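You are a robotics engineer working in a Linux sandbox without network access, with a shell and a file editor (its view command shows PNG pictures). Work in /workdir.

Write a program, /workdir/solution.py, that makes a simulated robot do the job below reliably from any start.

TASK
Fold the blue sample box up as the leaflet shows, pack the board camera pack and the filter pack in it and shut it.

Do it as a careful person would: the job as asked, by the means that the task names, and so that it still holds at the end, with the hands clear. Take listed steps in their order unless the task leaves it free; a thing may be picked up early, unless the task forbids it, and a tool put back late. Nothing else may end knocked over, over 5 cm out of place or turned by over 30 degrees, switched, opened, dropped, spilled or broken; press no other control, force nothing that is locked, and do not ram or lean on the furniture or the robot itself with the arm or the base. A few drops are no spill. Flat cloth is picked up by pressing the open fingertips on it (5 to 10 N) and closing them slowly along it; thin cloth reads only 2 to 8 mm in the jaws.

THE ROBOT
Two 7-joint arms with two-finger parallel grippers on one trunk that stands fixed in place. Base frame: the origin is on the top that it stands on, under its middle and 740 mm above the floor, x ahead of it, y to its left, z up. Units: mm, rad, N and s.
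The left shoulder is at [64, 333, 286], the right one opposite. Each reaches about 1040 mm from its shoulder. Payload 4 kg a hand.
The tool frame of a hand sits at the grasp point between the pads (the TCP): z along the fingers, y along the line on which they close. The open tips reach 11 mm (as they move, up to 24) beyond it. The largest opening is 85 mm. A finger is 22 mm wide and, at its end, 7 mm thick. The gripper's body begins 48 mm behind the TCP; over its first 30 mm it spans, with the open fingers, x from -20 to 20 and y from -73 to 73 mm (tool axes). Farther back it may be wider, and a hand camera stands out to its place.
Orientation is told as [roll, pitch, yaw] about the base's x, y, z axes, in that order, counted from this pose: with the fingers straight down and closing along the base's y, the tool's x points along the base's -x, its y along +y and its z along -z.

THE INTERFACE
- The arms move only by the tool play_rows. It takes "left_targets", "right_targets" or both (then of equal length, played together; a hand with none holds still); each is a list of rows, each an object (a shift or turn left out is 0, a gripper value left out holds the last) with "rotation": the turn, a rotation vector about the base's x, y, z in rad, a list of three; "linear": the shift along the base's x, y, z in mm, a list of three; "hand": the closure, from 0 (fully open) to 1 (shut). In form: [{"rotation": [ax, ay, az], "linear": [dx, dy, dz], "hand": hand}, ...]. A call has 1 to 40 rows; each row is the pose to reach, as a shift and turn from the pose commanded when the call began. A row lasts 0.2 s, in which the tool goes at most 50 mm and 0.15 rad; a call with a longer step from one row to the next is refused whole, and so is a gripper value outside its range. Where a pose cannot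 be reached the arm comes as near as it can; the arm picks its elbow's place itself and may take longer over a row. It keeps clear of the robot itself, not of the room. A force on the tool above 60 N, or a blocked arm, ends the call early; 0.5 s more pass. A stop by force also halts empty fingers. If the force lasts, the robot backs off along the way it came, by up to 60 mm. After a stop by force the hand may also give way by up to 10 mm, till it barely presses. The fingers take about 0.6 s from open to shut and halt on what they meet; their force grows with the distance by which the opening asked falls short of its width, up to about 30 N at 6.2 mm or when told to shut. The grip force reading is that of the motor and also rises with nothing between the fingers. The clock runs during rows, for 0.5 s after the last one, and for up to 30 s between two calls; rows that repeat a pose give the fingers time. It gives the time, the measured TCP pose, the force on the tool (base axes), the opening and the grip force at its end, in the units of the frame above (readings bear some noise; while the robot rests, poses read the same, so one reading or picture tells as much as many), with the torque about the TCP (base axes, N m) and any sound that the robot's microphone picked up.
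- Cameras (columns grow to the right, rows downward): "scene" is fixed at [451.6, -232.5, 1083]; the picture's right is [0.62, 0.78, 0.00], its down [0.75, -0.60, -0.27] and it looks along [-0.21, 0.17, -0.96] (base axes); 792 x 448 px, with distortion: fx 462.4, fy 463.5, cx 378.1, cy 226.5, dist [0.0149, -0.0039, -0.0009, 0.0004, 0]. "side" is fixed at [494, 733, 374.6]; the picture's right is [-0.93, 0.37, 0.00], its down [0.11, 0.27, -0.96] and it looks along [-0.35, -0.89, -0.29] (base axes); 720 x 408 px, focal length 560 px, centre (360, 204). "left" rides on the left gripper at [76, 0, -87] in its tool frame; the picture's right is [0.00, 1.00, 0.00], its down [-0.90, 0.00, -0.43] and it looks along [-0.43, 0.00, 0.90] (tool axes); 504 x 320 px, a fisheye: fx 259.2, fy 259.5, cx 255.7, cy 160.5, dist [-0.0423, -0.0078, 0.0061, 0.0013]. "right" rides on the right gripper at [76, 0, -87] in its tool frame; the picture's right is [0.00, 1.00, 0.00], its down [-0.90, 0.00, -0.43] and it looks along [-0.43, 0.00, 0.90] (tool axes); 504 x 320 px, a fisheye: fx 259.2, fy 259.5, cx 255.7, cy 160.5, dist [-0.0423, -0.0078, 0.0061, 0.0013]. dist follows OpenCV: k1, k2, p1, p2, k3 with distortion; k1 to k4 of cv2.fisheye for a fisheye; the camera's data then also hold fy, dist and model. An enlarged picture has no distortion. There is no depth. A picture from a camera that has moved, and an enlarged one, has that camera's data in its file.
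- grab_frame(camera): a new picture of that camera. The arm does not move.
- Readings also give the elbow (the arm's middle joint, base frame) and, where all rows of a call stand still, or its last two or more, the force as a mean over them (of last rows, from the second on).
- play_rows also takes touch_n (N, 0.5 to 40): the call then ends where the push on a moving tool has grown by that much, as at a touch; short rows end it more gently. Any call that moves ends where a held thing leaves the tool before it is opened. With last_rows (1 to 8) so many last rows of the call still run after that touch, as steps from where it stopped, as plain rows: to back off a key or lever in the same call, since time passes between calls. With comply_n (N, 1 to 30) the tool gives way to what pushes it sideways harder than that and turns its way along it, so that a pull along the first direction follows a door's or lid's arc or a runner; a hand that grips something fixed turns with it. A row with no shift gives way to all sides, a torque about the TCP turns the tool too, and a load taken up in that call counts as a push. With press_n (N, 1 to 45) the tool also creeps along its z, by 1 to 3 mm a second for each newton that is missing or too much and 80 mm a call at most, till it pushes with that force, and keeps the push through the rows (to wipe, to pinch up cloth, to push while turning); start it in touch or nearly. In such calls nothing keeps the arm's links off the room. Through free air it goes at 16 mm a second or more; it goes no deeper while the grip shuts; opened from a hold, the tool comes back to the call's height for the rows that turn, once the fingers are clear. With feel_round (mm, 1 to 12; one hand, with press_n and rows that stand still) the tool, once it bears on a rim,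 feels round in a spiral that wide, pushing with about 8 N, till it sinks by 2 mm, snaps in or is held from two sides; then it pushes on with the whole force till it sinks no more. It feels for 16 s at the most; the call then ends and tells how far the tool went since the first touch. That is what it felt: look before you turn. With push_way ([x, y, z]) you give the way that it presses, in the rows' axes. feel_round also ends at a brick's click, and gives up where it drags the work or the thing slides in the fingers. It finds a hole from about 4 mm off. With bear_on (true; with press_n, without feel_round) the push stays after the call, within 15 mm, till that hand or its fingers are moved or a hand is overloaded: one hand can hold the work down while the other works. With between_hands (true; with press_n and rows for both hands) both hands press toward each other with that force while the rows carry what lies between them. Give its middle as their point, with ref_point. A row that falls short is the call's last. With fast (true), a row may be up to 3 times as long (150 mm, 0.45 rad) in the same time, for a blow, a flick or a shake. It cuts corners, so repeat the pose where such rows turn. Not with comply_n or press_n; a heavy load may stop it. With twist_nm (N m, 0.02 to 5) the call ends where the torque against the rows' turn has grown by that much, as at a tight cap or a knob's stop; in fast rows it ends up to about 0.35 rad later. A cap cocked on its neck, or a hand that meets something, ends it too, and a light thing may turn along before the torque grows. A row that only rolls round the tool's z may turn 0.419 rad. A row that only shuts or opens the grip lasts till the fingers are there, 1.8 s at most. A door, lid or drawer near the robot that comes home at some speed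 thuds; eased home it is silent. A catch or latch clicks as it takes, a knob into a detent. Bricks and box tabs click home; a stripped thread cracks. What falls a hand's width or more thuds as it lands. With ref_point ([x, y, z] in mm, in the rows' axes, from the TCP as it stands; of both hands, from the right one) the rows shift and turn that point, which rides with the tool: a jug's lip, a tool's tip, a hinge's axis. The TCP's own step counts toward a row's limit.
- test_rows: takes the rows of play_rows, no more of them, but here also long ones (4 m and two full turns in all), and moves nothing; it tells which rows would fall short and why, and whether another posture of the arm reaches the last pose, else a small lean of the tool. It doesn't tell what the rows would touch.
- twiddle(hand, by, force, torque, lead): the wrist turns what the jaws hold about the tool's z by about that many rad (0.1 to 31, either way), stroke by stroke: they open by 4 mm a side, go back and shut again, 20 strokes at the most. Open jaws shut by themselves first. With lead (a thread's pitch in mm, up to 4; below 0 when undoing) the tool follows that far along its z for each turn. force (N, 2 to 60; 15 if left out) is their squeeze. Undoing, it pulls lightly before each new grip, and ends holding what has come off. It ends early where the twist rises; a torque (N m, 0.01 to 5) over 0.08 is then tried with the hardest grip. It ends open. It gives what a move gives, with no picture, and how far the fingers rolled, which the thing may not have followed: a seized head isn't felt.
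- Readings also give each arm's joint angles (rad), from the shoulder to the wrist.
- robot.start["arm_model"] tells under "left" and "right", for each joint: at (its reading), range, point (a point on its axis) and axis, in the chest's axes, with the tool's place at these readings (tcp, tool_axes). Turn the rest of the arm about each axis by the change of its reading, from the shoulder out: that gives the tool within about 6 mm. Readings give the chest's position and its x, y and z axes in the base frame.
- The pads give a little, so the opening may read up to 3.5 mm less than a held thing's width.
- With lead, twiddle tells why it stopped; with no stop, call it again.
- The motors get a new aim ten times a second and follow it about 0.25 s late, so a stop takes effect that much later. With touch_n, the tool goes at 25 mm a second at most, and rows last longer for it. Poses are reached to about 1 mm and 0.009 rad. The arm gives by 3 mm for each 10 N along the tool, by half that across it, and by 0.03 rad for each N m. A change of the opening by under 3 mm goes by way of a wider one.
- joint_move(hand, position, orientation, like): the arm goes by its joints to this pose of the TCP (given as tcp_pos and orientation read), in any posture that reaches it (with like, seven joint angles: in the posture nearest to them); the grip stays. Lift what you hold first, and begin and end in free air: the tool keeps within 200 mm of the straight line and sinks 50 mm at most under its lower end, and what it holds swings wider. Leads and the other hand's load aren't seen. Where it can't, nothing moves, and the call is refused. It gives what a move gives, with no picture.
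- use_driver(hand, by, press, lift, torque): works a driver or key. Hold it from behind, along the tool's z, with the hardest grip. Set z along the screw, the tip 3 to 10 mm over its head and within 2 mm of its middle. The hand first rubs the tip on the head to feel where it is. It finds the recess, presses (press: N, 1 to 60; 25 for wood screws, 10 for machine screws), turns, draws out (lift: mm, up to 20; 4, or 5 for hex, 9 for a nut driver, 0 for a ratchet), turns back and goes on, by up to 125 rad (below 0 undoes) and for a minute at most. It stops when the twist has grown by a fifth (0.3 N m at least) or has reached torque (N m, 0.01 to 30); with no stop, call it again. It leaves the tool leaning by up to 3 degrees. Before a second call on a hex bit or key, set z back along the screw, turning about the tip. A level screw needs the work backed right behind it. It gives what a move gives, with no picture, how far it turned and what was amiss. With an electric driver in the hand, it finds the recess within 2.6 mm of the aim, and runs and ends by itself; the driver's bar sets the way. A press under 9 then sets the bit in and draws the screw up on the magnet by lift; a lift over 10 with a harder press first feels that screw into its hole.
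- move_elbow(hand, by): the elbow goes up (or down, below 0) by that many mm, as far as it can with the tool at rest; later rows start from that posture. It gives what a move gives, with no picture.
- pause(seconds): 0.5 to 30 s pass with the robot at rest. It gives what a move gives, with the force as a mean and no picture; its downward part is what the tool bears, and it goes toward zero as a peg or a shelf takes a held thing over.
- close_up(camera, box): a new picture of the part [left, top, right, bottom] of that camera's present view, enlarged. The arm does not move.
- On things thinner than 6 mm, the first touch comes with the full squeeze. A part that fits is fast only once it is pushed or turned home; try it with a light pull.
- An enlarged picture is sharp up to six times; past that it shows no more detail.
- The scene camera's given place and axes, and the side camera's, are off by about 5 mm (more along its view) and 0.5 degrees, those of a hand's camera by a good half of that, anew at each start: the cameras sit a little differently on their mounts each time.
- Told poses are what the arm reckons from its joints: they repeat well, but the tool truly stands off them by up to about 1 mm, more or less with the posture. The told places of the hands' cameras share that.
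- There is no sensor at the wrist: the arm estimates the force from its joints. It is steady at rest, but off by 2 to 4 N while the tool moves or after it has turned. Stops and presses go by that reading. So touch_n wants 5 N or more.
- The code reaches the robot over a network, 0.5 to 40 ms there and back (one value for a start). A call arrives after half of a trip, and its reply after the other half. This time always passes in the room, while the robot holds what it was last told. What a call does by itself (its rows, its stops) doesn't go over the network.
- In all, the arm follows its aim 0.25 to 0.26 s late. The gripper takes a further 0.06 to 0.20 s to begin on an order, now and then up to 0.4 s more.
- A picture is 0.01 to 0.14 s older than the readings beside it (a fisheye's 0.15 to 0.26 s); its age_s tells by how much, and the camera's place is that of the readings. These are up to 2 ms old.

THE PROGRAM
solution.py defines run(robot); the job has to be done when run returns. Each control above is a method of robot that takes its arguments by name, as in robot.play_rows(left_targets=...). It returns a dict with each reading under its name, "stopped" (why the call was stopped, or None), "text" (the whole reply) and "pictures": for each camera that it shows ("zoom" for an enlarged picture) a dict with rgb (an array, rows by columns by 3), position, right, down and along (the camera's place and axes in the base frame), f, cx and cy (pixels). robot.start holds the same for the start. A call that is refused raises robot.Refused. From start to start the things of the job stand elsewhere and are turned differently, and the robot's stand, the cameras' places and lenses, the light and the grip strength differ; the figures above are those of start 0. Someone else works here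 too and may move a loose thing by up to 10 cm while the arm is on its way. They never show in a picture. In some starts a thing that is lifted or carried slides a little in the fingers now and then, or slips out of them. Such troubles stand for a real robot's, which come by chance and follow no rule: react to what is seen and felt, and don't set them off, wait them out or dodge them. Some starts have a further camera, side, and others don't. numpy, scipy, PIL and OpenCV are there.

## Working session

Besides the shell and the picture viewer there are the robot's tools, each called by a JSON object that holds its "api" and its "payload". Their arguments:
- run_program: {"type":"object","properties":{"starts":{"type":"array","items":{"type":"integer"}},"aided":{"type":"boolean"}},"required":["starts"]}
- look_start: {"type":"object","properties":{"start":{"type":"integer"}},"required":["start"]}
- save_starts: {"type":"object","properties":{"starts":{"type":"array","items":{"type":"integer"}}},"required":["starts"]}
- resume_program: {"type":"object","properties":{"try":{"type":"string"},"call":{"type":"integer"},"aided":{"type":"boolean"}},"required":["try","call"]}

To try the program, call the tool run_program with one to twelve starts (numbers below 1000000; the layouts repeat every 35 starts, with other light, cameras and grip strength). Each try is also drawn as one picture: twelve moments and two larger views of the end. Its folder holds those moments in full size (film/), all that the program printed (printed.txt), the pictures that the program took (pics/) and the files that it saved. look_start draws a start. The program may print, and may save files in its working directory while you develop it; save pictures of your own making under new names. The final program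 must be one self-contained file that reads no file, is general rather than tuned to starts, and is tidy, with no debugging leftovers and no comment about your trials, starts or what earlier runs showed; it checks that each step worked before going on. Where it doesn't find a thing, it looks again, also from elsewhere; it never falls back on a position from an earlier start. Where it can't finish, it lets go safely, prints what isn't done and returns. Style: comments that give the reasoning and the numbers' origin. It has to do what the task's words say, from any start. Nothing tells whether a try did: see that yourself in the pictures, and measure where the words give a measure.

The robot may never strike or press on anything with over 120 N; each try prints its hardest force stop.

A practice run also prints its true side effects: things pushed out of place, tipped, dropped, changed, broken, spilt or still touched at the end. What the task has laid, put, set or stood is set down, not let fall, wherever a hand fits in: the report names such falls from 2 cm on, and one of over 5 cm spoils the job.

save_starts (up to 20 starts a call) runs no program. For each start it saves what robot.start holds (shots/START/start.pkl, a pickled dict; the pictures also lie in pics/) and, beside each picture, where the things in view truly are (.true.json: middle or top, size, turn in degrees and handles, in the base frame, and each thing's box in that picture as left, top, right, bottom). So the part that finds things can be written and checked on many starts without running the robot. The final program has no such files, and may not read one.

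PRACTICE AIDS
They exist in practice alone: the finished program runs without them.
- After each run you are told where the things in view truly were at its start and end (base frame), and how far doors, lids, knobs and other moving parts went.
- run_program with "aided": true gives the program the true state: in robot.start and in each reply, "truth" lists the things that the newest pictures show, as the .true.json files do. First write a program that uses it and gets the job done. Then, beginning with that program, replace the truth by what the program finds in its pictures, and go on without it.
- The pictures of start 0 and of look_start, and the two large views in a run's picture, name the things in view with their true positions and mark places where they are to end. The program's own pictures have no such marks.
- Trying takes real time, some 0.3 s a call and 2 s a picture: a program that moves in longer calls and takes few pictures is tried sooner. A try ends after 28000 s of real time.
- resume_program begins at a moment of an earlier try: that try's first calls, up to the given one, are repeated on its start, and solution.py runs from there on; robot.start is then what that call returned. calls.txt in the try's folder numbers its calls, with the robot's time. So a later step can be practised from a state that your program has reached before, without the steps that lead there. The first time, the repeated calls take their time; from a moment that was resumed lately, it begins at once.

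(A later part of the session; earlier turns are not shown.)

```bash
cd /workdir/dev; cat src/1_geo.py src/2_see.py
```

```text
"""Fold the blue sample box as its leaflet shows, pack the two packs and shut it.

Lengths are in mm, angles in degrees, forces in N.  Most moves are written in the
box frame: origin on the table under the middle of the box's floor, x along its
long side, y toward the lid, z up.  The box is folded with its lid toward the
robot, so the box's +x side (side = +1) is the left arm's and -x the right arm's.

Creased card springs back to about 0.6 of the angle at which it was held for a
few seconds, so whatever has to stand square by itself is first folded to 150.
"""
import time

import cv2
import numpy as np
from scipy.optimize import least_squares, minimize
from scipy.spatial.transform import Rotation

X, Y, Z = np.eye(3)
HAND = {1: "left", -1: "right"}


class Trouble(Exception):
    """A step did not come out as it should."""


class OutOfReach(Trouble):
    """An arm fell short of a pose."""


# ------------------------------------------------------------------ geometry

def vec(*values):
    return np.array(values, float)


def unit(v):
    return np.asarray(v, float) / np.linalg.norm(v)


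def sin(angle):
    return np.sin(np.radians(angle))


def cos(angle):
    return np.cos(np.radians(angle))


def tan(angle):
    return np.tan(np.radians(angle))


def wrap(angle):
    return (angle + 180) % 360 - 180


def heading(v):
    return np.degrees(np.arctan2(v[1], v[0]))


def rot(axis, angle):
    return Rotation.from_rotvec(axis * np.radians(angle)).as_matrix()


def rotvec(matrix):
    return Rotation.from_matrix(matrix).as_rotvec()


class Place:
    """Where a thing stands on the table: its middle and its turn."""

    def __init__(self, x, y, yaw):
        self.middle = vec(x, y, 0)
        self.yaw = wrap(yaw)
        self.axes = rot(Z, yaw)

    def world(self, points):
        return np.asarray(points, float) @ self.axes.T + self.middle

    def local(self, points):
        return (np.asarray(points, float) - self.middle) @ self.axes

    def numbers(self):
        return vec(self.middle[0], self.middle[1], self.yaw)

    def near(self, other, distance, angle):
        return (np.linalg.norm(self.middle - other.middle) < distance
                and abs(wrap(self.yaw - other.yaw)) < angle)


# ----------------------------------------------------------------- the blank
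# The die cut of this kind of box, measured on enlarged pictures.  The card is
# 3 thick and its creases lie in its middle plane.

HALF_CARD = 1.5
HALF_LENGTH, HALF_DEPTH = 88, 54        # of the floor, to its creases
WALL = 61                               # front and back wall, crease to crease
LID = 104.5
RIM = 64                                # top of a rolled side wall
EAR_CREASE, WING_CREASE = 85, 77


def rectangle(x0, x1, y0, y1):
    return [(x0, y0), (x1, y0), (x1, y1), (x0, y1)]


def mirrored(half):
    return half + [(-x, y) for x, y in reversed(half)]


class Panel:
    """One panel of the blank, with points every 4 mm round its flat outline."""

    def __init__(self, parent, outline, crease, axis):
        self.parent, self.crease, self.axis = parent, vec(*crease, HALF_CARD), axis
        corners = np.array(outline, float)
        turning = np.sign(cv2.contourArea(corners.astype(np.float32), True))
        points, normals = [], []
        for a, b in zip(corners, np.roll(corners, -1, 0)):
            count = max(1, round(np.linalg.norm(b - a) / 4))
            along = unit(b - a)
            for k in range(count):
                points.append([*(a + (b - a) * (k + .5) / count), HALF_CARD])
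                normals.append(turning * vec(along[1], -along[0], 0))
        self.points, self.normals = np.array(points), np.array(normals)


def die_cut():
    ear = [(85, 56.5), (130, 56.5), (134.5, 61), (134.5, 97), (109, 111.5), (85, 113)]
    wing = [(77, 117.5), (100, 127), (109, 135), (115, 143), (128.5, 160), (128.5, 194),
            (77, 212.5)]
    inner = [(156, 51), (214.3, 48.3), (214.3, 38), (217.5, 36), (217.5, 20), (214.3, 18)]
    inner += [(x, -y) for x, y in reversed(inner)]
    front = mirrored([(85.5, -54), (85.5, -115), (10.5, -115), (7.4, -107.6), (3, -105)])
    tuck = mirrored([(72.5, 219.5), (72.5, 256), (67, 269), (54.5, 274)])
    panels = {"floor": Panel(None, rectangle(-88, 88, -54, 54), (0, 0), X),
              "front": Panel("floor", front, (0, -54), -X),
              "back": Panel("floor", rectangle(-85.5, 85.5, 54, 115), (0, 54), X),
              "lid": Panel("back", rectangle(-78.5, 78.5, 115, 219.5), (0, 115), X),
              "tuck": Panel("lid", tuck, (0, 219.5), X)}
    for side in (1, -1):
        for name, parent, outline, crease in (
                ("front ear", "front", [(x, -y) for x, y in ear], EAR_CREASE),
                ("back ear", "back", ear, EAR_CREASE),
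                ("wing", "lid", wing, WING_CREASE),
                ("outer", "floor", rectangle(88, 149.5, -55.3, 55.3), 88),
                ("rim", ("outer", side), rectangle(149.5, 156, -51, 51), 149.5),
                ("inner", ("rim", side), inner, 156)):
            panels[name, side] = Panel(parent, [(side * x, y) for x, y in outline],
                                       (side * crease, 0), -side * Y)
    return panels


PANELS = die_cut()
OUTLINE = np.vstack([panel.points[::3] for panel in PANELS.values()])


def panel_frame(name, folds):
    """Turn and shift that take a panel from the flat blank to its folded place."""
    panel = PANELS[name]
    if panel.parent is None:
        return np.eye(3), np.zeros(3)
    turn, shift = panel_frame(panel.parent, folds)
    own = rot(panel.axis, folds.get(name, 0))
    return turn @ own, turn @ (panel.crease - own @ panel.crease) + shift


def hangs_on(name, other):
    return name is not None and (name == other or hangs_on(PANELS[name].parent, other))


def cut_edge(name):
    """The points of a panel's outline that lie on no crease."""
    points = PANELS[name].points
    others = np.vstack([panel.points for other, panel in PANELS.items() if other != name])
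    return points[np.linalg.norm(points[:, None] - others, axis=2).min(1) > 2.5]


def is_steady(name, folds):
    """Whether a panel's place is certain: it lies flat or is locked at 90."""
    if name is None:
        return True
    return folds.get(name, 0) in (0, 90) and is_steady(PANELS[name].parent, folds)


class Pack:
    """A pack and the print on its top: title, dark dot, blue stripe with a logo."""

    WIDTH = 48

    def __init__(self, name, length, height, ground, dot_y, dot_radius):
        self.name, self.length, self.height = name, length, height
        self.place = None
        self.out_of_reach = []          # grips that the arms could not take where it lies
        x, y = np.meshgrid(np.arange(.25, length, .5) - length / 2, np.arange(-23.75, 24, .5))
        top = np.ones(x.shape + (3,), np.float32) * np.float32(ground)
        top[(abs(y - 14.7) < 2.7) & (abs(x) < .41 * length)] *= .65
        top[np.hypot(x, y - dot_y) < dot_radius] = (55, 55, 55)
        top[y < -11] = (55, 85, 135)
        top[(abs(y + 17.5) < 3.5) & (abs(x) < .24 * length)] = (135, 160, 195)
        inside = np.s_[3:-2:3, 3:-2:3]
        self.points = np.c_[x[inside].ravel(), y[inside].ravel()]
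        self.colours = cv2.GaussianBlur(top, (0, 0), 3)[inside].reshape(-1, 3)
        self.yellow = ground[0] > 2 * ground[2]


def the_packs():
    return [Pack("board camera pack", 70, 19, (231, 226, 216), -2, 8),
            Pack("filter pack", 56, 18, (204, 163, 37), 0, 6.3)]


# -------------------------------------------------------------------- seeing

def sample(image, pixels):
    """The image's values at these pixels; NaN outside of it."""
    flat = np.float32(pixels).reshape(-1, 2)
    padded = np.zeros((-(-len(flat) // 1024) * 1024, 2), np.float32)
    padded[:len(flat)] = flat
    values = cv2.remap(image, padded.reshape(-1, 1024, 2), None, cv2.INTER_LINEAR,
                       borderValue=(np.nan,) * 4)
    values = values.reshape(-1, *image.shape[2:])[:len(flat)]
    return values.reshape(pixels.shape[:-1] + image.shape[2:])


class View:
    """One picture.  mount is the camera's error on its mount: shift, then turn (rad)."""

    def __init__(self, camera, picture, mount):
        self.camera, self.data, self.mount = camera, picture, mount
        self.position = np.array(picture["position"], float)
        self.axes = np.array([picture[k] for k in ("right", "down", "along")], float).T
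        # Table, floor and arms are grey, so the picture's median gives the colour cast.
        rgb = np.float32(picture["rgb"])
        lit = rgb[rgb.sum(2) > 150]
        cast = np.median(lit / lit.mean(1, keepdims=True), 0) if len(lit) else np.ones(3)
        self.rgb = rgb / np.float32(cast)
        soft = cv2.GaussianBlur(self.rgb, (0, 0), .7)
        self.bright = soft.mean(2)
        self.blue = soft[..., 2] - soft[..., 0]
        # (blue - red) / brightness is about 1 on the card, lit or shaded, and 0 on grey.
        self.card = np.clip((self.blue / (self.bright + 10) - .2) / .4, 0, 1)

    def project(self, points, mount=None):
        mount = self.mount if mount is None else mount
        axes = self.axes @ Rotation.from_rotvec(mount[3:]).as_matrix()
        x, y, z = np.moveaxis((points - self.position - self.axes @ mount[:3]) @ axes, -1, 0)
        k = self.data.get("dist")
        if self.data.get("model") == "fisheye":
            r = np.hypot(x, y) + 1e-9
            t = np.minimum(np.arctan2(r, z), 1.4)
            scale = t * np.polyval([*k[::-1], 1], t * t) / r
            x, y = x * scale, y * scale
        else:
            x, y = (np.clip(v / np.maximum(z, 1), -2, 2) for v in (x, y))
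            if k is not None:
                r2 = x * x + y * y
                scale = 1 + r2 * (k[0] + r2 * (k[1] + r2 * k[4]))
                x, y = (x * scale + 2 * k[2] * x * y + k[3] * (r2 + 2 * x * x),
                        y * scale + 2 * k[3] * x * y + k[2] * (r2 + 2 * y * y))
        f = self.data["f"]
        return np.stack([f * x + self.data["cx"], self.data.get("fy", f) * y + self.data["cy"]], -1)


def silhouette(view, place, folds):
    """Points, outward normals and tangents (box frame) where steady card meets the table."""
    eye = place.local(view.position)
    cover = np.zeros((1200, 1600), np.uint8)
    margin = 300                        # so that card outside of the picture is covered too
    edges = []
    for name, panel in PANELS.items():
        turn, shift = panel_frame(name, folds)
        face = panel.points @ turn.T + shift
        face += turn[:, 2] * HALF_CARD * np.sign((eye - face[0]) @ turn[:, 2])
        cv2.fillPoly(cover, [np.int32(np.round(view.project(place.world(face)) + margin))], 1)
        if is_steady(name, folds) and abs(unit(eye - face.mean(0)) @ turn[:, 2]) > .2:
            edges.append([face, panel.normals @ turn.T, np.cross(panel.normals, Z) @ turn.T])
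    edges = np.concatenate(edges, 1)
    pixels, ways, scale = edge_in_picture(view, place, *edges)
    reach = np.maximum(scale[:, None] * vec(4, 8), vec(2.5, 4))
    beyond = pixels[:, None] + ways[:, None] * reach[..., None] + margin
    free = sample(np.float32(cover), beyond).sum(1) < .1
    return edges[:, free]


def edge_in_picture(view, place, points, normals, tangents):
    """Pixels of edge points, their normals in the picture, and pixels for each mm."""
    pixels = view.project(place.world(points))
    out, along = (view.project(place.world(points + way)) - pixels for way in (normals, tangents))
    out -= along * ((out * along).sum(1) / ((along * along).sum(1) + 1e-9))[:, None]
    scale = np.linalg.norm(out, axis=1) + 1e-9
    return pixels, out / scale[:, None], scale


def search_box(views, folds, guess, span, turn_span):
    """Coarse search: the place at which the silhouette has card inside and none outside."""
    step = 10 if span > 60 else 5
    shifts = np.arange(-span, span + 1, step)
    grid = np.stack(np.meshgrid(shifts, shifts, [0]), -1).reshape(-1, 1, 3)
    outlines = []
    for view in views:
        points, normals, _ = silhouette(view, guess, folds)
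        every = max(1, len(points) // 90)
        outlines.append((points[::every], normals[::every]))
    best = (-np.inf, guess)
    for turn in np.arange(-turn_span, turn_span + .1, step / 2):
        place = Place(*guess.middle[:2], guess.yaw + turn)
        score = np.zeros(len(grid))
        for view, (points, normals) in zip(views, outlines):
            inside, outside = (
                sample(view.card, view.project(place.world(points + way * normals) + grid))
                for way in (-step, step))
            score += np.nansum(inside - outside, 1)
        k = score.argmax()
        if score[k] > best[0]:
            best = (score[k], Place(*(place.middle + grid[k, 0])[:2], place.yaw))
    return best[1]


def find_edges(view, place, folds, reach):
    """Where, within reach of each silhouette point, the picture steps from card to table."""
    points, normals, tangents = silhouette(view, place, folds)
    pixels, ways, scale = edge_in_picture(view, place, points, normals, tangents)
    steps = np.arange(-24, 24.1, .5)
    lines = pixels[:, None] + ways[:, None] * steps[:, None]
    blue, card, bright = (sample(image, lines) for image in (view.blue, view.card, view.bright))
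    found = []
    for k in range(len(points)):
        drop = np.nan_to_num(blue[k, :-4] - blue[k, 4:])
        drop[abs(steps[2:-2]) > np.clip(reach * scale[k], 1.5, 19)] = 0
        i = drop.argmax() + 2
        if not 7 <= i < len(steps) - 7:
            continue
        # The black fingers hide card too: beyond a true edge lies something lighter.
        if card[k, i - 6] > .6 and card[k, i + 6] < .35 and bright[k, i + 6] > .7 * bright[k, i - 6]:
            profile = blue[k, i - 6:i + 7]
            share = (profile - profile[-1]) / (profile[0] - profile[-1] + 1e-6)
            found.append((k, steps[i - 6] + .5 * (np.clip(share, 0, 1).sum() - .5)))
    keep = np.array([k for k, _ in found], int)
    seen = pixels[keep] + ways[keep] * np.array([offset for _, offset in found])[:, None]
    return points[keep], normals[keep], seen, ways[keep]


def fit_box(views, folds, place, known, calibrate=False):
    """Refine the box's place on its edges.  Returns it, how well they fix it, and the mounts.

    known is None or (place, normal) of a wall that is held: the jaws fix the box's
    turn and its place along that normal, which counts as 20 edge points each.
    With calibrate, the cameras' mounts are fitted too, held by their stated
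    tolerances (3 mm and 0.3 degrees on a hand, 5 mm and 0.5 degrees when fixed).
    """
    cameras = sorted({view.camera for view in views}) if calibrate else []
    spread = np.concatenate([vec(3, 3, 3, .005, .005, .005) * (1.7 if name == "scene" else 1)
                             for name in cameras] + [[]])
    values = np.concatenate([place.numbers(), np.zeros(len(spread))])

    def mounts(values):
        return dict(zip(cameras, (values[3:] * spread).reshape(-1, 6)))

    def off_the_jaws(values):
        if known is None:
            return []
        return 20 ** .5 * vec(known[0].local(vec(*values[:2], 0)) @ known[1],
                              100 * np.radians(wrap(values[2] - known[0].yaw)))

    def misses(values, edges):
        place, fitted = Place(*values[:3]), mounts(values)
        return np.concatenate([
            ((view.project(place.world(points), fitted.get(view.camera)) - seen) * ways).sum(1)
            for view, (points, _, seen, ways) in zip(views, edges)])

    for reach, tolerance in ((12, 2), (6, 1), (3, .6)):
        edges = [find_edges(view, Place(*values[:3]), folds, reach) for view in views]
        if sum(len(edge[0]) for edge in edges) < 12:
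            return place, 0, {}
        start = values[:3].copy()
        for _ in range(3):              # points that miss by more than the tolerance lose weight
            weights = 1 / np.hypot(1, misses(values, edges) / tolerance)
            values = least_squares(
                lambda v: np.r_[weights * misses(v, edges), off_the_jaws(v), v[3:], (v[:3] - start) / 30],
                values, method="lm").x
        for view in views:
            view.mount = mounts(values).get(view.camera, view.mount)
    # Firmness: the number of edge points that hold the place in its least held direction.
    points, normals = (np.vstack([edge[k] for edge in edges]) for k in (0, 1))
    rows = np.c_[normals[:, :2], np.cross(points, normals)[:, 2] / 100][abs(misses(values, edges)) < 1.2]
    held = rows.T @ rows + (0 if known is None else 20 * np.diag([*abs(known[1][:2]), 1]))
    return Place(*values[:3]), np.linalg.eigvalsh(held)[0], mounts(values)


def fold_angle(view, place, folds, name):
    """The angle at which the cut edges of a panel, and of those that hang on it, show best.

    A cut edge shows its brown flutes, so it stands out against blue card as well.
    """
    contrast = cv2.morphologyEx(view.card, cv2.MORPH_GRADIENT, np.ones((3, 3)))
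    contrast = cv2.GaussianBlur(contrast, (0, 0), 1)
    edges = {each: cut_edge(each) for each in PANELS if hangs_on(each, name)}

    def score(angle):
        frames = {each: panel_frame(each, {**folds, name: angle}) for each in edges}
        points = np.vstack([edges[each] @ turn.T + shift for each, (turn, shift) in frames.items()])
        return np.nansum(sample(contrast, view.project(place.world(points))))

    return max(range(-20, 121, 4), key=score)


def print_match(view, pack, z, poses):
    """Correlation of the pack's print with the picture, for rows of (x, y, yaw)."""
    c, s = cos(poses[:, 2:]), sin(poses[:, 2:])
    x, y = pack.points.T
    points = np.stack([poses[:, :1] + c * x - s * y, poses[:, 1:2] + s * x + c * y,
                       np.full((len(poses), len(x)), float(z))], -1)
    seen = sample(view.rgb, view.project(points))
    yellow = seen[..., 0].mean(1) > 1.35 * seen[..., 2].mean(1)
    seen, model = seen - seen.mean(1, keepdims=True), pack.colours - pack.colours.mean(0)
    match = (seen * model).sum((1, 2)) / np.sqrt(((seen ** 2).sum((1, 2)) + 1) * (model ** 2).sum())
    return np.where(yellow == pack.yellow, np.nan_to_num(match), 0)


def find_pack(view, pack, z, xs, ys):
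    """The pack with its top at height z within these ranges, and how well its print matches."""
    step = 1.5
    x, y = np.meshgrid(np.arange(*xs, step), np.arange(*ys, step))
    plane = sample(view.bright, view.project(np.stack([x, y, np.full(x.shape, float(z))], -1)))
    plane = np.nan_to_num(plane)
    # Every dark spot of about the dot's size is tried in all turns.
    spot = cv2.GaussianBlur(plane, (0, 0), 7) - cv2.GaussianBlur(plane, (0, 0), 2.5)
    peaks = np.flatnonzero((spot == cv2.dilate(spot, np.ones((7, 7)))) & (spot > 4) & (plane > 0))
    peaks = peaks[np.argsort(-spot.flat[peaks])[:150]]
    if not len(peaks):
        return None, 0
    poses = np.array([(x.flat[k], y.flat[k], yaw) for k in peaks for yaw in range(0, 360, 15)])
    best = (None, 0)
    for k in np.argsort(-print_match(view, pack, z, poses))[:3]:
        fit = minimize(lambda pose: -print_match(view, pack, z, pose[None])[0], poses[k],
                       method="Nelder-Mead",
                       options={"initial_simplex": poses[k] + np.r_[[[0, 0, 0]], np.diag([2, 2, 6])],
                                "xatol": .1, "fatol": 1e-4})
        if -fit.fun > best[1]:
            best = (Place(*fit.x), -fit.fun)
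    return best
```

```bash
cd /workdir/dev; cat src/3_arms.py
```

```text
# ------------------------------------------------------------------ the arms

SIDE = {"left": 1, "right": -1}
SHOULDER = {"left": vec(60, 330, 286), "right": vec(60, -330, 286)}
WRIST = 309.5                           # from the wrist's centre to the TCP
OPEN = 85


def tool(camera_toward, lean_x=0, lean_y=0):
    """Axes of a hand that points down, its wrist leaning toward +x and +y."""
    z = -unit([tan(lean_x), tan(lean_y), 1])
    x = rot(Z, camera_toward) @ X
    x = unit(x - z * (x @ z))
    return np.stack([x, np.cross(z, x), z], 1)


def side_tool(side, camera_toward, lean_out=0, lean_y=0):
    """The same for either side of the box: 0 has the camera outward, -90 to the front."""
    return tool(camera_toward if side > 0 else 180 - camera_toward, side * lean_out, lean_y)


def tip_length(opening):
    """The fingertips swing on 57 mm links: 11 past the TCP when open, 24 when shut."""
    return np.sqrt(57.15 ** 2 - (opening / 2 - 6) ** 2) - 32.83


def closure(opening):
    return float(np.clip(1 - opening / 85.3, 0, 1))


def at_tips(tips, axes, opening):
    """A waypoint (TCP, axes, opening) from the point midway between the fingertips."""
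    return np.asarray(tips, float) - axes[:, 2] * tip_length(opening), axes, opening


def backed(waypoint, distance):
    """The waypoint drawn back along the fingers."""
    return waypoint[0] - distance * waypoint[1][:, 2], *waypoint[1:]


def shifted(waypoint, shift):
    return waypoint[0] + shift, *waypoint[1:]


def turned(waypoint, pivot, turn):
    return pivot + turn @ (waypoint[0] - pivot), turn @ waypoint[1], *waypoint[2:]


def tilt_and_spin(hand, position, axes):
    """A tilt vector and a spin about the vertical (rad) that give these axes.

    The last joint's stop lies where the camera points at the arm's own shoulder,
    so the spin is counted from the opposite way.  The folding poses come close to
    that stop from the arm's outer side, so the count runs 20 degrees farther there.
    """
    normal = np.cross(-Z, axes[:, 2])
    size = np.linalg.norm(normal)
    tilt = normal * np.arctan2(size, -axes[2, 2]) / max(size, 1e-12)
    upright = Rotation.from_rotvec(-tilt).as_matrix() @ axes
    outward = heading(position - WRIST * axes[:, 2] - SHOULDER[hand]) + 20 * SIDE[hand]
    return np.r_[tilt, np.radians(outward + wrap(heading(upright[:, 0]) - outward))]


def between(hand, start, end):
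    """How tilt and spin change from one waypoint to the next, keeping off the joint's stop."""
    change = tilt_and_spin(hand, *end[:2]) - tilt_and_spin(hand, *start[:2])
    short = np.radians(wrap(np.degrees(change[3])))
    if abs(short) < .8:
        change[3] = short
    return change


# Balls round a hand, in its tool frame: fingers, links, palm, camera, its bracket, wrist.
HAND_BALLS = np.array([(0, 35, 0, 18), (0, -35, 0, 18), (0, 42, -60, 28), (0, -42, -60, 28),
                       (0, 0, -110, 40), (76, 0, -95, 30), (-52, 0, -112, 26), (40, 0, -168, 45),
                       (0, 0, -190, 47), (0, 0, -250, 47), (0, 0, -310, 50)], float)
# Posts of the robot itself: the mast's foot, the mast, the two arm bases.
POSTS = [(vec(0, 0, 0), vec(0, 0, 70), 68), (vec(0, 0, 100), vec(-60, 0, 600), 30),
         (vec(60, 330, 0), vec(60, 330, 290), 52), (vec(60, -330, 0), vec(60, -330, 290), 52)]
# A leaflet that stands ahead leans back at 36 degrees from about this far out.
LEAFLET_FOOT = 340


def room(hand, waypoint, leaflet_ahead=False):
    """By how much a pose keeps clear of the robot and of the elbow's limit."""
    position, axes = waypoint[:2]
    wrist = position - WRIST * axes[:, 2]
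    balls = position + HAND_BALLS[:, :3] @ axes.T
    # With the elbow fully bent the wrist is 243 from the shoulder.  Far across the
    # middle, the hand would meet the other arm.
    gaps = [np.linalg.norm(wrist - SHOULDER[hand]) - 250, SIDE[hand] * wrist[1] + 260]
    for foot, head, radius in POSTS:
        share = np.clip((balls - foot) @ (head - foot) / np.sum((head - foot) ** 2), 0, 1)
        distance = np.linalg.norm(balls - foot - share[:, None] * (head - foot), axis=1)
        gaps.append((distance - HAND_BALLS[:, 3]).min() - radius)
    if leaflet_ahead:
        depth = (LEAFLET_FOOT - balls[:, 0]) * cos(36) + balls[:, 2] * sin(36)
        gaps.append((depth - HAND_BALLS[:, 3]).min())
    spin = np.degrees(tilt_and_spin(hand, position, axes)[3])
    gaps.append(168 - abs(wrap(spin - heading(wrist - SHOULDER[hand]))))
    return min(gaps)


class Arms:
    """Moves by waypoints (TCP, axes, opening) in the base frame."""

    LEVEL = np.diag([-1., 1, -1])       # the axes at which the orientation reads zero

    def __init__(self, robot):
        self.robot, self.readings = robot, dict(robot.start)
        self.aim = {hand: self.pose(hand) for hand in SHOULDER}
        self.holds = {}                 # hand: least opening while it still has its thing
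        self.pressing = set()
        self.clicks = 0

    def pose(self, hand):
        axes = Rotation.from_euler("xyz", self.readings[hand + "_orientation"]).as_matrix()
        return np.array(self.readings[hand + "_tcp_pos"], float), axes @ self.LEVEL

    def opening(self, hand):
        return self.readings[hand + "_opening"]

    def force(self, hand):
        return np.array(self.readings[hand + "_ft_force"], float)

    def joints(self, hand):
        return np.degrees(self.readings[hand + "_joint angles"])

    def take(self, reply):
        self.readings.update(reply)
        self.clicks += sum(line.count("click") for line in reply["text"].splitlines()
                           if line.startswith("heard"))
        return reply

    def wait(self, seconds):
        self.take(self.robot.pause(seconds=seconds))
        self.check_holds()

    def reset_posture(self, hand, waypoint):
        """By the joints to a pose ahead of the shoulder, with the elbow up."""
        orientation = Rotation.from_matrix(waypoint[1] @ self.LEVEL).as_euler("xyz")
        try:
            self.take(self.robot.joint_move(hand=hand, position=waypoint[0].tolist(),
                                            orientation=orientation.tolist(),
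                                            like=[-.2, .2, 0, 1.8, 0, 1.3, .2]))
        except self.robot.Refused:
            pass                        # it goes on in the posture that it has
        self.aim[hand] = self.pose(hand)

    def raise_elbow(self, hand):
        try:
            self.take(self.robot.move_elbow(hand=hand, by=200))
        except self.robot.Refused:
            pass                        # it is as high as it gets
        self.aim[hand] = self.pose(hand)

    def check_holds(self):
        for hand, least in list(self.holds.items()):
            if self.opening(hand) < least:
                del self.holds[hand]
                raise Trouble(f"the {hand} hand lost its hold")

    def here(self, hand):
        """The waypoint from which the hand's next rows are counted."""
        if hand in self.pressing:
            self.aim[hand] = self.pose(hand)
        return *self.aim[hand][:2], None

    def rows(self, ways, speed):
        """Cut equally long lists of waypoints into rows of 0.2 s."""
        rows, last = {hand: [] for hand in ways}, {hand: self.here(hand) for hand in ways}
        for ends in zip(*ways.values()):
            ends = dict(zip(ways, ends))
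            changes = {hand: between(hand, last[hand], ends[hand]) for hand in ways}
            count = int(np.ceil(max(1, *(
                max(np.linalg.norm(ends[hand][0] - last[hand][0]) / (.2 * speed),
                    np.linalg.norm(changes[hand]) / .135) - 1e-6 for hand in ways))))
            for hand, end in ends.items():
                start = tilt_and_spin(hand, *last[hand][:2])
                for share in np.arange(1, count + 1) / count:
                    state = start + share * changes[hand]
                    axes = Rotation.from_rotvec(state[:3]).as_matrix() @ tool(np.degrees(state[3]))
                    rows[hand].append((last[hand][0] + share * (end[0] - last[hand][0]), axes, end[2]))
            last = ends
        return rows

    def play(self, rows, options):
        targets = {}
        for hand, own in rows.items():
            position, axes = self.aim[hand][:2]
            targets[hand + "_targets"] = [
                {"linear": (row[0] - position).tolist(), "rotation": rotvec(row[1] @ axes.T).tolist(),
                 **({} if row[2] is None else {"hand": closure(row[2])})} for row in own]
        reply = self.take(self.robot.play_rows(**targets, **options))
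        if "press_n" in options:
            self.pressing |= set(rows)
        for hand in SHOULDER:
            if reply["stopped"] or hand + " hand out of reach" in reply["text"] or (
                    hand in rows and "press_n" in options):
                self.aim[hand] = self.pose(hand)
            elif hand in rows:
                self.aim[hand] = rows[hand][-1]
        return reply

    def ease(self, hand):
        """End a press.  The arm gives 0.3 for each N, so its true aim lay that much deeper."""
        lifted = shifted(self.here(hand), (5 + .35 * np.linalg.norm(self.force(hand))) * Z)
        self.play({hand: [lifted] * 2}, {})
        self.pressing.remove(hand)
        self.aim[hand] = self.pose(hand)

    def move_both(self, ways, speed=200, **options):
        """Play the waypoints.  Returns whether a touch ended them."""
        if "press_n" not in options:
            for hand in self.pressing & set(ways):
                self.ease(hand)
        rows, restarts = self.rows(ways, speed), 0
        first = next(iter(rows))
        while rows[first]:
            part = {hand: own[:40] for hand, own in rows.items()}
            reply = self.play(part, options)
            self.check_holds()
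            if not reply["stopped"]:
                rows = {hand: own[40:] for hand, own in rows.items()}
            elif "as much as was asked" in reply["text"]:
                return True
            elif "left the tool" in reply["text"] and restarts < 4:
                # Card that only leant on a finger ends a call this way too: go on from there.
                restarts += 1
                done = int(reply["text"].split("stopped in row")[1].split()[0])
                rest = {hand: own[max(0, done - 1):] or own[-1:] for hand, own in rows.items()}
                rows = self.rows(rest, 240)
            else:
                raise Trouble(f"a move was stopped: {reply['stopped']}")
        for hand, way in ways.items():
            if "press_n" not in options and np.linalg.norm(self.aim[hand][0] - way[-1][0]) > 12:
                raise OutOfReach(f"the {hand} hand cannot reach its place")
        return False

    def move(self, hand, *waypoints, **options):
        return self.move_both({hand: waypoints}, **options)

    def shift(self, hand, shift, **options):
        return self.move(hand, shifted(self.here(hand), shift), **options)

    def set_jaws(self, hand, opening):
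        self.holds.pop(hand, None)
        self.move(hand, (*self.here(hand)[:2], opening))

    def grasp(self, hand, least, most, what):
        self.set_jaws(hand, 0)
        if not least <= self.opening(hand) <= most:
            raise Trouble(f"the {hand} hand did not get hold of {what}")
        self.holds[hand] = least

    def touch(self, hand, way, what):
        """The force of a moving arm reads up to 4 off, so 6 is the lightest sure touch."""
        if not self.shift(hand, way, touch_n=6):
            raise Trouble(f"the {hand} hand did not feel {what}")

    def reach_in(self, hand, grip, what):
        """The last way to a grip, by feel: the thing may have been moved since it was seen."""
        if self.move(hand, grip, touch_n=10) and np.linalg.norm(self.here(hand)[0] - grip[0]) > 5:
            raise Trouble(f"a finger of the {hand} hand ran into {what}")

    def press(self, hand, force, way=-Z):
        """Bear down from a touch and stay so while the other hand works."""
        self.move(hand, *[self.here(hand)] * 7, press_n=force, bear_on=True,
                  push_way=unit(way).tolist())
```

```bash
cd /workdir/dev; cat src/4_job.py
```

```text
# ------------------------------------------------------------------- the job

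def behind(crease, flat, angle, length, overlap, axes):
    """Shut fingertips that hold a flap at this angle from behind.

    flat is the way from the crease in which the flap lay.  The finger meets the
    flap's edge overlap above its tip or, past upright, its face that far from the edge.
    """
    along = flat * cos(angle) + Z * sin(angle)
    outward = flat * sin(angle) - Z * cos(angle)
    corner = axes[:, :2] @ (np.sign(np.round(flat @ axes[:, :2], 3)) * (11, 7))
    half = flat * (corner @ flat) + Z * corner[2]
    up = -axes[:, 2]
    contact = length * along - overlap * up if up @ outward < 0 else (length - overlap) * along
    return crease + HALF_CARD * outward + half + contact


def finger_offset(normal, axes):
    """From a flap's middle plane to the middle of the shut fingertips that lean on it."""
    return HALF_CARD + 11 * abs(normal @ axes[:, 0]) + 7 * abs(normal @ axes[:, 1])


def interpolate(table, key):
    return [np.interp(key, table[:, 0], column) for column in table.T[1:]]


# How a shut hand pushes ears and wings round their upright creases while its links and
# camera keep clear of the walls and the lid.  Columns: flap's angle, distance from
# the crease, height of the tips, camera toward, lean outward, lean toward the lid.
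EAR_PUSH = {1: np.array([(-16, 48, 30, 0, 30, -35), (20, 46, 28, 0, 28, -33),
                         (60, 40, 20, -30, 20, -27), (100, 36, 15, -60, 12, -22),
                         (160, 36, 15, -90, 8, -22)], float),
            -1: np.array([(-16, 38, 28, 0, 0, -8), (40, 38, 28, -30, 0, -6),
                          (100, 36, 28, -70, 3, -5), (160, 36, 28, -90, 5, -5)], float)}
WING_PUSH = np.array([(20, 44, 54, 0, 14, -3), (50, 42, 50, 0, 24, -12), (90, 38, 40, 0, 28, -22),
                      (120, 34, 34, -20, 20, -28), (170, 34, 34, -30, 12, -28)], float)

EARS = {1: "back ear", -1: "front ear"}
BACK_CREASE = vec(0, HALF_DEPTH, HALF_CARD)
FRONT_CREASE = vec(0, -HALF_DEPTH, HALF_CARD)


def tuck_crease(rise, back=91):
    """The tuck's crease when the lid rises from the back wall at this angle (0 is shut)."""
    return BACK_CREASE + rot(X, back - 90) @ vec(0, 0, WALL) + LID * vec(0, -cos(rise), sin(rise))


def astride(rise, tuck, lean, opening, depth=None):
    """Fingertips with the back one on the lid and the front one on the tuck, and their axes."""
    to_lid = 90 - rise - lean
    to_tuck = 180 - tuck - to_lid
    leaning = rot(X, lean)
    corner = tuck_crease(rise) + rot(X, (to_lid - to_tuck) / 2) @ leaning @ Z * (
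        HALF_CARD / sin((to_lid + to_tuck) / 2))
    depth = depth or opening / (tan(to_lid) + tan(to_tuck))
    return corner + leaning @ vec(0, depth * tan(to_lid) - opening / 2, -depth), leaning @ tool(180)


# The flat blank rubs on the table evenly: its centre of friction and radius of gyration.
FRICTION_CENTRE, GYRATION = vec(0, 55, 0), 135
FLAT_PLACE = Place(210, 0, 90)          # where both hands reach the front wall
WALL_PLACE = Place(230, 0, 90)          # a finger fits between the front wall and a leaflet ahead
WORK_PLACE = Place(250, 0, 90)          # the upright lid clears the mast, the floor the table's edge
LOW = 14                                # packs are carried this high, so that a slip does no harm


def waiting_pose(hand, x, y):
    """Leaning out keeps the upper arm off the vertical, where the shoulder would swing round."""
    return vec(x, SIDE[hand] * y, 245), tool(0, 10), OPEN


class Job:
    def __init__(self, robot):
        self.robot, self.arms = robot, Arms(robot)
        self.mounts = {camera: np.zeros(6) for camera in ("scene", "left", "right")}
        self.packs = the_packs()
        self.box = None
        self.folds = {}                 # the panels' expected angles; only 0 and 90 are certain
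        self.clicks_before = {}         # side: the clicks heard before that wall was begun
        self.walls_held = {}            # hand: the normal of the wall that it took last
        self.leaflet_ahead = False
        self.retries = 0                # of the step in hand

    # ---- small moves

    def on_box(self, tips, axes, opening=0):
        """A waypoint from fingertips and axes in the box frame."""
        return at_tips(self.box.world(tips), self.box.axes @ axes, opening)

    def rest(self, *hands):
        self.wait_at({hand: waiting_pose(hand, 360, 420) for hand in hands})

    def hover(self, *hands):
        """Ahead of the upright lid, with the whole tray in the camera's view."""
        self.wait_at({hand: waiting_pose(hand, 320, 150) for hand in hands})

    def wait_at(self, poses):
        """Go to these poses, and take the chance to bring the elbows back up.

        An elbow drifts from move to move till a joint meets its stop.  When it is up,
        the third joint reads zero; the second is negative if the shoulder has swung round.
        """
        arms = self.arms
        ways = {hand: [pose] for hand, pose in poses.items()
                if np.linalg.norm(arms.here(hand)[0] - pose[0]) > 3}
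        if ways:
            arms.move_both(ways, speed=240)
        for hand, pose in poses.items():
            joints = arms.joints(hand)
            if joints[1] < 0 or abs(joints[2]) > 100:
                arms.move(hand, waiting_pose(hand, 400, 420), speed=240)
                arms.reset_posture(hand, waiting_pose(hand, 400, 420))
                arms.move(hand, pose, speed=240)
            elif abs(joints[2]) > 30:
                arms.raise_elbow(hand)

    def let_go(self, hand, opening=None, distance=90):
        """Open and draw back along the fingers, if the hand is down at the work."""
        arms = self.arms
        if arms.here(hand)[0][2] > 230:
            return
        if hand not in arms.pressing:
            arms.set_jaws(hand, opening or min(OPEN, arms.opening(hand) + 25))
        else:
            arms.ease(hand)
        arms.move(hand, backed(arms.here(hand), distance))

    def withdraw(self, hand):
        """Set down or let go of whatever the hand has, and go up and away."""
        arms = self.arms
        if arms.holds.pop(hand, 0) > 40:                # a pack
            arms.shift(hand, (25 - arms.here(hand)[0][2]) * Z, touch_n=10)
        self.let_go(hand)
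        position, axes, _ = arms.here(hand)
        if position[2] < 230:           # the upright lid ends 221 over the table
            arms.move(hand, (vec(*position[:2], 250), axes, None))
        self.rest(hand)

    def back_off(self):
        for hand in sorted(SHOULDER, key=lambda hand: hand in self.arms.holds):
            try:
                self.withdraw(hand)
            except (Trouble, self.robot.Refused) as trouble:
                print("While backing off,", trouble)

    def grasp_wall(self, hand, normal):
        """Single card reads 3 in the jaws, a rolled side wall 9 to 10."""
        least, most = (7, 13) if normal[0] else (1.5, 6)
        self.arms.grasp(hand, least, most, "a wall of the box")
        self.walls_held[hand] = normal

    def pin(self, hand, tips, axes, force, *before):
        """Hold the card down with shut fingertips."""
        self.arms.move(hand, *before, self.on_box(vec(*tips) + 8 * Z, axes))
        self.arms.touch(hand, -18 * Z, "the card")
        self.arms.press(hand, force)

    def carry(self, hand, goal, speed=100):
        """Slide the box, which this hand holds by a wall, to another place."""
        start, held = self.box, self.arms.here(hand)
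        turn = wrap(goal.yaw - start.yaw)
        way = [shifted(turned(held, start.middle, rot(Z, share * turn)),
                       share * (goal.middle - start.middle))
               for share in np.linspace(0, 1, 2 + int(abs(turn) / 10))[1:]]
        self.arms.move(hand, *way, speed=speed)
        self.box = goal

    def hold(self, side, place, grasp):
        """Have this side's hand hold the box at a place.  Returns the other hand's view of it."""
        arms, hand, other = self.arms, HAND[side], HAND[-side]
        if hand not in arms.holds:
            if not arms.holds and not arms.pressing:
                self.measure(*SHOULDER)
            self.hover(hand)
            grasp()
        self.let_go(other)
        self.carry(hand, place)
        return self.measure(other)[0]

    # ---- looking

    def look(self, *cameras):
        time.sleep(.3)                  # a hand camera's picture is up to 0.26 s old
        return [View(camera, self.arms.take(self.robot.grab_frame(camera=camera))["pictures"][camera],
                     self.mounts[camera]) for camera in cameras]

    def locate(self, views, calibrate=False):
        """Find the box in these views: first close to where it should be, then farther off."""
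        walls = [normal for hand, normal in self.walls_held.items() if hand in self.arms.holds]
        known = (self.box, walls[0]) if walls else None
        for span, turn_span in ((15, 5), (120, 30)):
            guess = search_box(views, self.folds, self.box, span, 0 if walls else turn_span)
            place, firmness, mounts = fit_box(views, self.folds, guess, known, calibrate)
            if firmness > 10:
                self.box = place
                self.mounts.update(mounts)
                return True
        return False

    def measure(self, *hands):
        """Measure the box's place from these free hands, and from elsewhere if need be."""
        expected = self.box
        self.hover(*hands)
        views = self.look(*hands)
        if not self.locate(views):
            hand, side = hands[0], SIDE[hands[0]]
            self.arms.move(hand, (vec(320, side * 230, 260), tool(side * 50, 5, side * 12), OPEN))
            views += self.look(hand, "scene")
            self.hover(hand)
            if not self.locate(views):
                raise Trouble("the box is not to be seen")
        if (self.arms.holds or self.arms.pressing) and not self.box.near(expected, 10, 4):
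            raise Trouble("the box has shifted under the hand that holds it")
        return views

    def fold_seen(self, view, name):
        return fold_angle(view, self.box, self.folds, name)

    def check_folds(self, hand, least, what, *names):
        """A picture tells a fold to about 8 degrees."""
        view = self.measure(hand)[0]
        if any(self.fold_seen(view, name) < least for name in names):
            raise Trouble(f"{what} sprang back too far")

    def take_posture(self):
        """Up from wherever the hands stand, then to a posture with the elbows up."""
        arms = self.arms
        arms.move_both({hand: [(vec(*arms.here(hand)[0][:2], 370), arms.here(hand)[1], OPEN)]
                        for hand in SHOULDER})
        for hand in sorted(SHOULDER, key=lambda hand: -abs(arms.here(hand)[0][1])):
            arms.reset_posture(hand, shifted(waiting_pose(hand, 400, 420), 100 * Z))
        self.rest(*SHOULDER)

    def survey(self):
        """Find the blank and the packs, and fit the cameras' mounts on the blank's outline."""
        self.take_posture()
        views = self.look("scene", "left", "right")
        self.hover(*SHOULDER)
        views += self.look("left", "right")
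        for chosen in (views[:1], views):
            self.box = search_box(chosen, {}, Place(170, 0, 0), 280, 180)
            if self.locate(views, calibrate=True):
                break
        else:
            raise Trouble("the blank is not to be seen")
        # The leaflet stands beyond the blank's lid.
        self.leaflet_ahead = self.box.yaw < 0
        for pack in self.packs:
            self.seek(pack, views)

    def calibrate(self):
        """Two views from each hand, a quarter turn apart, tell its camera's mount from the box's place."""
        arms = self.arms
        arms.move_both({hand: [(vec(280, side * 170, 210), tool(side * 90, 10), OPEN)]
                        for side, hand in HAND.items()})
        views = self.look("left", "right")
        arms.move_both({hand: [(vec(280, side * 110, 180), tool(0, 5), OPEN)]
                        for side, hand in HAND.items()})
        views += self.look("left", "right")
        if not self.locate(views, calibrate=True):
            raise Trouble("the blank is not to be seen")

    def spot(self, pack, views, z=0, xs=(-120, 480), ys=(-760, 760)):
        """Whether the pack shows in these views; other things match its print by under 0.78."""
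        found = [find_pack(view, pack, z + pack.height, xs, ys) for view in views]
        place, match = max(found, key=lambda item: item[1])
        if match > .82:
            pack.place = place
        return match > .82

    def seek(self, pack, views=()):
        """Look for the pack in these views, then from one place after another."""
        if views and self.spot(pack, views):
            return
        self.rest(*SHOULDER)
        if self.spot(pack, self.look("scene", "left", "right")):
            return
        for position, toward, lean in (((240, 170, 270), 0, 10), ((260, 540, 270), 0, 10),
                                       ((300, 330, 270), -60, 0)):
            self.arms.move_both({hand: [(vec(*position) * vec(1, side, 1), tool(side * toward, lean), OPEN)]
                                 for side, hand in HAND.items()})
            if self.spot(pack, self.look("left", "right", "scene")):
                self.rest(*SHOULDER)
                return
        raise Trouble(f"the {pack.name} is not to be seen")

    # ---- the packs

    def pack_grip(self, pack, place, quarter, lean, z=0):
        """The grip on a pack, the wrist leaning along its long (quarter 0, 2) or short side."""
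        axes = rot(Z, place.yaw + 90 * quarter) @ tool(0, lean)
        width = pack.length if quarter % 2 else pack.WIDTH
        # The lower corner of the fingertips stays 5 over the ground, the pads' middle on the pack's.
        tips = place.middle + (z + 5 + 11 * sin(lean)) * Z + axes[:, 2] * vec(6, 6, 0)
        return at_tips(tips, axes, width)[0], axes, min(OPEN, width + 30)

    def carrying_way(self, hand, pack, goal, quarter, lean):
        """Low over the table, first out from between the robot's posts, then across."""
        start = pack.place
        corner = vec(max(start.middle[0], goal.middle[0]), start.middle[1], 0)
        grips = [self.pack_grip(pack, place, quarter, lean) for place in (start, goal)]
        turn = np.degrees(between(hand, *grips)[3])
        turn += wrap(goal.yaw - start.yaw - turn)
        way = []
        for share in np.linspace(0, 1, 13):
            middle = [np.interp(share, (0, .5, 1), values)
                      for values in zip(start.middle, corner, goal.middle)]
            place = Place(*middle[:2], start.yaw + share * turn)
            way.append((*self.pack_grip(pack, place, quarter, lean, LOW)[:2], None))
        return way

    def plan_pick(self, pack, goals, grips):
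        """The hand, grip and goal with most room on the way, or None."""
        plans = []
        for hand in SHOULDER:
            for quarter, lean in grips:
                if (hand, quarter, lean) in pack.out_of_reach:
                    continue
                grip = self.pack_grip(pack, pack.place, quarter, lean)
                for rank, middle in enumerate(goals):
                    # It ends with its long side along x.
                    for toward in ((90, -90) if quarter % 2 else (0,)):
                        goal = Place(*middle, toward - 90 * quarter)
                        way = self.carrying_way(hand, pack, goal, quarter, lean)
                        gap = min(room(hand, waypoint, self.leaflet_ahead)
                                  for waypoint in [grip, backed(grip, 110)] + way)
                        if gap > 5:
                            score = min(gap, 30) - lean / 2 - 10 * rank - 5 * (quarter % 2)
                            plans.append((score, hand, quarter, lean, goal))
        return max(plans, key=lambda plan: plan[0])[1:] if plans else None

    def pick(self, hand, pack, quarter, lean):
        """Look at the pack from just above, and take it if it still lies there."""
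        arms, planned, what = self.arms, pack.place, "the " + pack.name
        above = backed(self.pack_grip(pack, planned, quarter, lean), 110)
        self.rest(HAND[-SIDE[hand]])
        try:
            arms.move(hand, (vec(max(above[0][0], 240), above[0][1], 240), *above[1:]), above)
            x, y = planned.middle[:2]
            seen = self.spot(pack, self.look(hand), 0, (x - 130, x + 130), (y - 130, y + 130))
            if not seen or not pack.place.near(planned, 25, 15):
                raise Trouble(f"{what} has been moved")
            grip = self.pack_grip(pack, pack.place, quarter, lean)
            arms.move(hand, backed(grip, 35))
            arms.reach_in(hand, grip, what)
        except OutOfReach:
            pack.out_of_reach.append((hand, quarter, lean))
            raise
        width = pack.length if quarter % 2 else pack.WIDTH
        arms.grasp(hand, width - 6, width + 3, what)
        pack.out_of_reach = []

    def in_the_way(self, pack):
        """Whether it lies where the blank, its flaps or the hands will pass."""
        x, y = pack.place.middle[:2]
        near_blank = np.linalg.norm(self.box.world(OUTLINE) - pack.place.middle, axis=1).min() < 45
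        return near_blank or abs(y) < (355 if x > 130 else 290)

    def free_spots(self, pack):
        """Places beside the work, clear of the blank and of the other pack, nearest first."""
        things = [self.box.world(OUTLINE)] + [other.place.middle[None] for other in self.packs
                                              if other is not pack and other.place]
        gaps = [50, 100]
        spots = [(x, side * y) for side in (1, -1) for x, y in ((245, 372), (170, 400), (245, 470))
                 if y < 420 or side * pack.place.middle[1] > 420 or side * self.box.middle[1] > 100]
        spots = [spot for spot in spots
                 if all(np.linalg.norm(thing[:, :2] - spot, axis=1).min() > gap
                        for thing, gap in zip(things, gaps))]
        spots.sort(key=lambda spot: np.linalg.norm(pack.place.middle[:2] - spot) + 150 * (spot[0] < 200))
        # If only the far hand can take it, that hand brings it to where the near one can.
        return spots[:3] + [(270, np.sign(pack.place.middle[1]) * 235)]

    def put_aside(self, pack):
        """Set a pack down beside the work, turned so that it can be taken for the box."""
        arms = self.arms
        grips = [(quarter, lean) for quarter in range(4) for lean in (10, 20, 30, 40)]
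        plan = self.plan_pick(pack, self.free_spots(pack), grips)
        if plan is None:
            raise Trouble(f"no hand reaches the {pack.name}")
        hand, quarter, lean, goal = plan
        self.rest(hand)
        self.pick(hand, pack, quarter, lean)
        arms.move(hand, *self.carrying_way(hand, pack, goal, quarter, lean), speed=150)
        arms.shift(hand, -(LOW + 1) * Z, touch_n=10)
        arms.set_jaws(hand, min(OPEN, arms.opening(hand) + 25))
        self.withdraw(hand)
        self.seek(pack)

    def clear_table(self):
        for pack in self.packs:
            if self.retries:
                self.seek(pack)
            for _ in range(3):
                if self.in_the_way(pack):
                    self.put_aside(pack)
            if self.in_the_way(pack):
                raise Trouble(f"the {pack.name} still lies in the way")

    # ---- bringing the flat blank between the arms

    def plan_drag(self, shift):
        """Where two open fingertips can press on one panel and go most of this way."""
        plans = []
        seats = [(0, 0, 90, 0), (0, 167, 90, 0), (0, 85, 90, 5), (0, 247, 90, 10), (0, -80, 90, 15)]
        seats += [(side * x, 0, 0, 10) for side in (1, -1) for x in (119, 185)]
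        for x, y, across, cost in seats:
            for hand in SHOULDER:
                for toward in (across, across + 180):
                    for lean in (0, 15, 30):
                        # The finger's corner that bears on the card is to be on the seat.
                        axes = rot(Z, toward) @ tool(0, lean)
                        tips = vec(x, y, 3) - (11 * axes[:, 0] if lean else 0)
                        start = self.on_box(tips, axes, 70)
                        gaps = np.minimum.accumulate([
                            room(hand, shifted(start, share * shift), self.leaflet_ahead)
                            for share in np.linspace(0, 1, 11)])
                        steps = int((gaps > 8).sum()) - 1
                        if steps > 1 and all(self.can_enter(hand, shifted(start, share * shift))
                                             for share in (0, steps / 10)):
                            score = 20 * steps + min(gaps[steps], 30) - cost - lean / 3
                            plans.append((score, hand, start, shift * steps / 10))
        if not plans:
            raise Trouble("no hand reaches the blank")
        return max(plans, key=lambda plan: plan[0])[1:]

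    def entry(self, waypoint):
        """The way from the free room ahead of the robot down to 50 over a waypoint on the table."""
        above = shifted(waypoint, 50 * Z)
        outside = vec(np.clip(above[0][0], 220, 320), above[0][1], 200)
        return [shifted(above, share * (outside - above[0])) for share in np.linspace(1, 0, 5)]

    def can_enter(self, hand, waypoint):
        return all(room(hand, pose, self.leaflet_ahead) > 5 for pose in self.entry(waypoint))

    def approach(self, hand, waypoint):
        self.rest(HAND[-SIDE[hand]])
        self.arms.move(hand, *self.entry(waypoint), shifted(waypoint, 8 * Z))
        self.arms.touch(hand, -18 * Z, "the table")

    def drag(self, shift):
        """Card follows pressing fingertips by about five sixths of their way."""
        shift = shift * min(1, 170 / np.linalg.norm(shift))
        hand, start, stroke = self.plan_drag(shift * 1.2)
        arms, pressing = self.arms, {"press_n": 14, "push_way": [0, 0, -1]}
        self.approach(hand, start)
        arms.move(hand, *[arms.here(hand)] * 3, **pressing)
        arms.shift(hand, stroke, speed=120, **pressing)
        self.box = Place(*(self.box.middle + stroke / 1.2)[:2], self.box.yaw)
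        self.leave_table(hand)

    def leave_table(self, hand):
        self.arms.move(hand, *self.entry(self.arms.here(hand))[::-1])

    def plan_turn(self, angle):
        """The push on an edge that turns the blank farthest toward this angle, or None.

        A push turns it about a point on the far side of its centre of friction,
        at the squared radius of gyration over the push's lever.
        """
        edges = [(vec(side * 190, end * 49.5, 0), -end * Y) for side in (1, -1) for end in (1, -1)]
        edges += [(vec(side * x, y, 0), -side * X) for side in (1, -1)
                  for x, y in ((72.5, 242), (134.5, -80), (128.5, 177))]
        outline = self.box.world(OUTLINE)
        limit = max(LEAFLET_FOOT - 10, outline[:, 0].max() + 3) if self.leaflet_ahead else np.inf
        plans = []
        for point, inward in edges:
            lever = np.cross(point - FRICTION_CENTRE, inward)[2]
            if lever * angle < 0:
                continue
            pivot = self.box.world(FRICTION_CENTRE + np.cross(Z, inward) * GYRATION ** 2 / lever)
            for hand in SHOULDER:
                for quarter in range(4):
                    axes = tool(heading(inward) + 90 * quarter)
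                    contact = self.on_box(point - inward * (7 if quarter % 2 else 11), axes)
                    way = [shifted(contact, -14 * self.box.axes @ inward)]
                    if not self.can_enter(hand, way[0]):
                        continue
                    for step in range(0, int(min(abs(angle), 70)) + 1, 5):
                        turn = rot(Z, np.sign(angle) * step)
                        waypoint = turned(contact, pivot, turn)
                        centre = pivot + turn @ (self.box.world(FRICTION_CENTRE) - pivot)
                        swept = pivot + (outline - pivot) @ turn.T
                        if (room(hand, waypoint, self.leaflet_ahead) < 8
                                or not self.can_enter(hand, waypoint) or swept[:, 0].max() > limit
                                or centre[0] < 20 or abs(centre[1]) > 230
                                or any(np.linalg.norm(swept - pack.place.middle, axis=1).min() < 50
                                       for pack in self.packs if pack.place)):
                            break
                        way.append(waypoint)
                    turned_by = 5 * (len(way) - 2)
                    if turned_by >= 20:
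                        turn = rot(Z, np.sign(angle) * turned_by)
                        after = Place(*(pivot + turn @ (self.box.middle - pivot))[:2],
                                      self.box.yaw + np.sign(angle) * turned_by)
                        plans.append((turned_by + abs(lever) / 20, hand, way, after))
        return max(plans, key=lambda plan: plan[0])[1:] if plans else None

    def push(self, hand, way, after):
        """The card is 3 thick, so the fingertips have to stay on the table as they push."""
        self.approach(hand, way[0])
        lowered = self.arms.here(hand)[0] - way[0][0]
        self.arms.move(hand, *[shifted(waypoint, lowered * Z) for waypoint in way[1:]], speed=80,
                       press_n=6, push_way=[0, 0, -1])
        self.arms.shift(hand, unit(way[-2][0] - way[-1][0]) * 5 + 3 * Z)
        self.box = after
        self.leave_table(hand)

    def next_flat_move(self):
        """The next drag or push as (method, arguments), or None when the blank lies right."""
        angle = wrap(90 - self.box.yaw)
        shift = FLAT_PLACE.middle - self.box.middle
        if self.leaflet_ahead:
            shift[0] = min(shift[0], LEAFLET_FOOT - 28 - self.box.world(OUTLINE)[:, 0].max())
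        if abs(angle) < 21:
            return (self.drag, [shift]) if np.linalg.norm(shift) > 22 else None
        plan = self.plan_turn(angle)
        if plan:
            return self.push, plan
        # No push has room: bring it to where it can spin, 240 being its radius.
        centre = self.box.world(FRICTION_CENTRE)
        if self.leaflet_ahead:
            shift = vec(LEAFLET_FOOT - 265, np.clip(centre[1], -60, 60), 0) - centre
        if np.linalg.norm(shift) < 20:
            shift = vec(0, -np.sign(centre[1]) * 100, 0)
        return self.drag, [shift]

    def square_up(self):
        """Drag and turn the flat blank till it lies between the arms, its lid toward the robot."""
        for _ in range(14):
            self.measure(*SHOULDER)
            move = self.next_flat_move()
            if move is None:
                self.calibrate()
                if self.next_flat_move() is None:
                    return
                continue
            move[0](*move[1])
        raise Trouble("the blank could not be brought between the arms")
```

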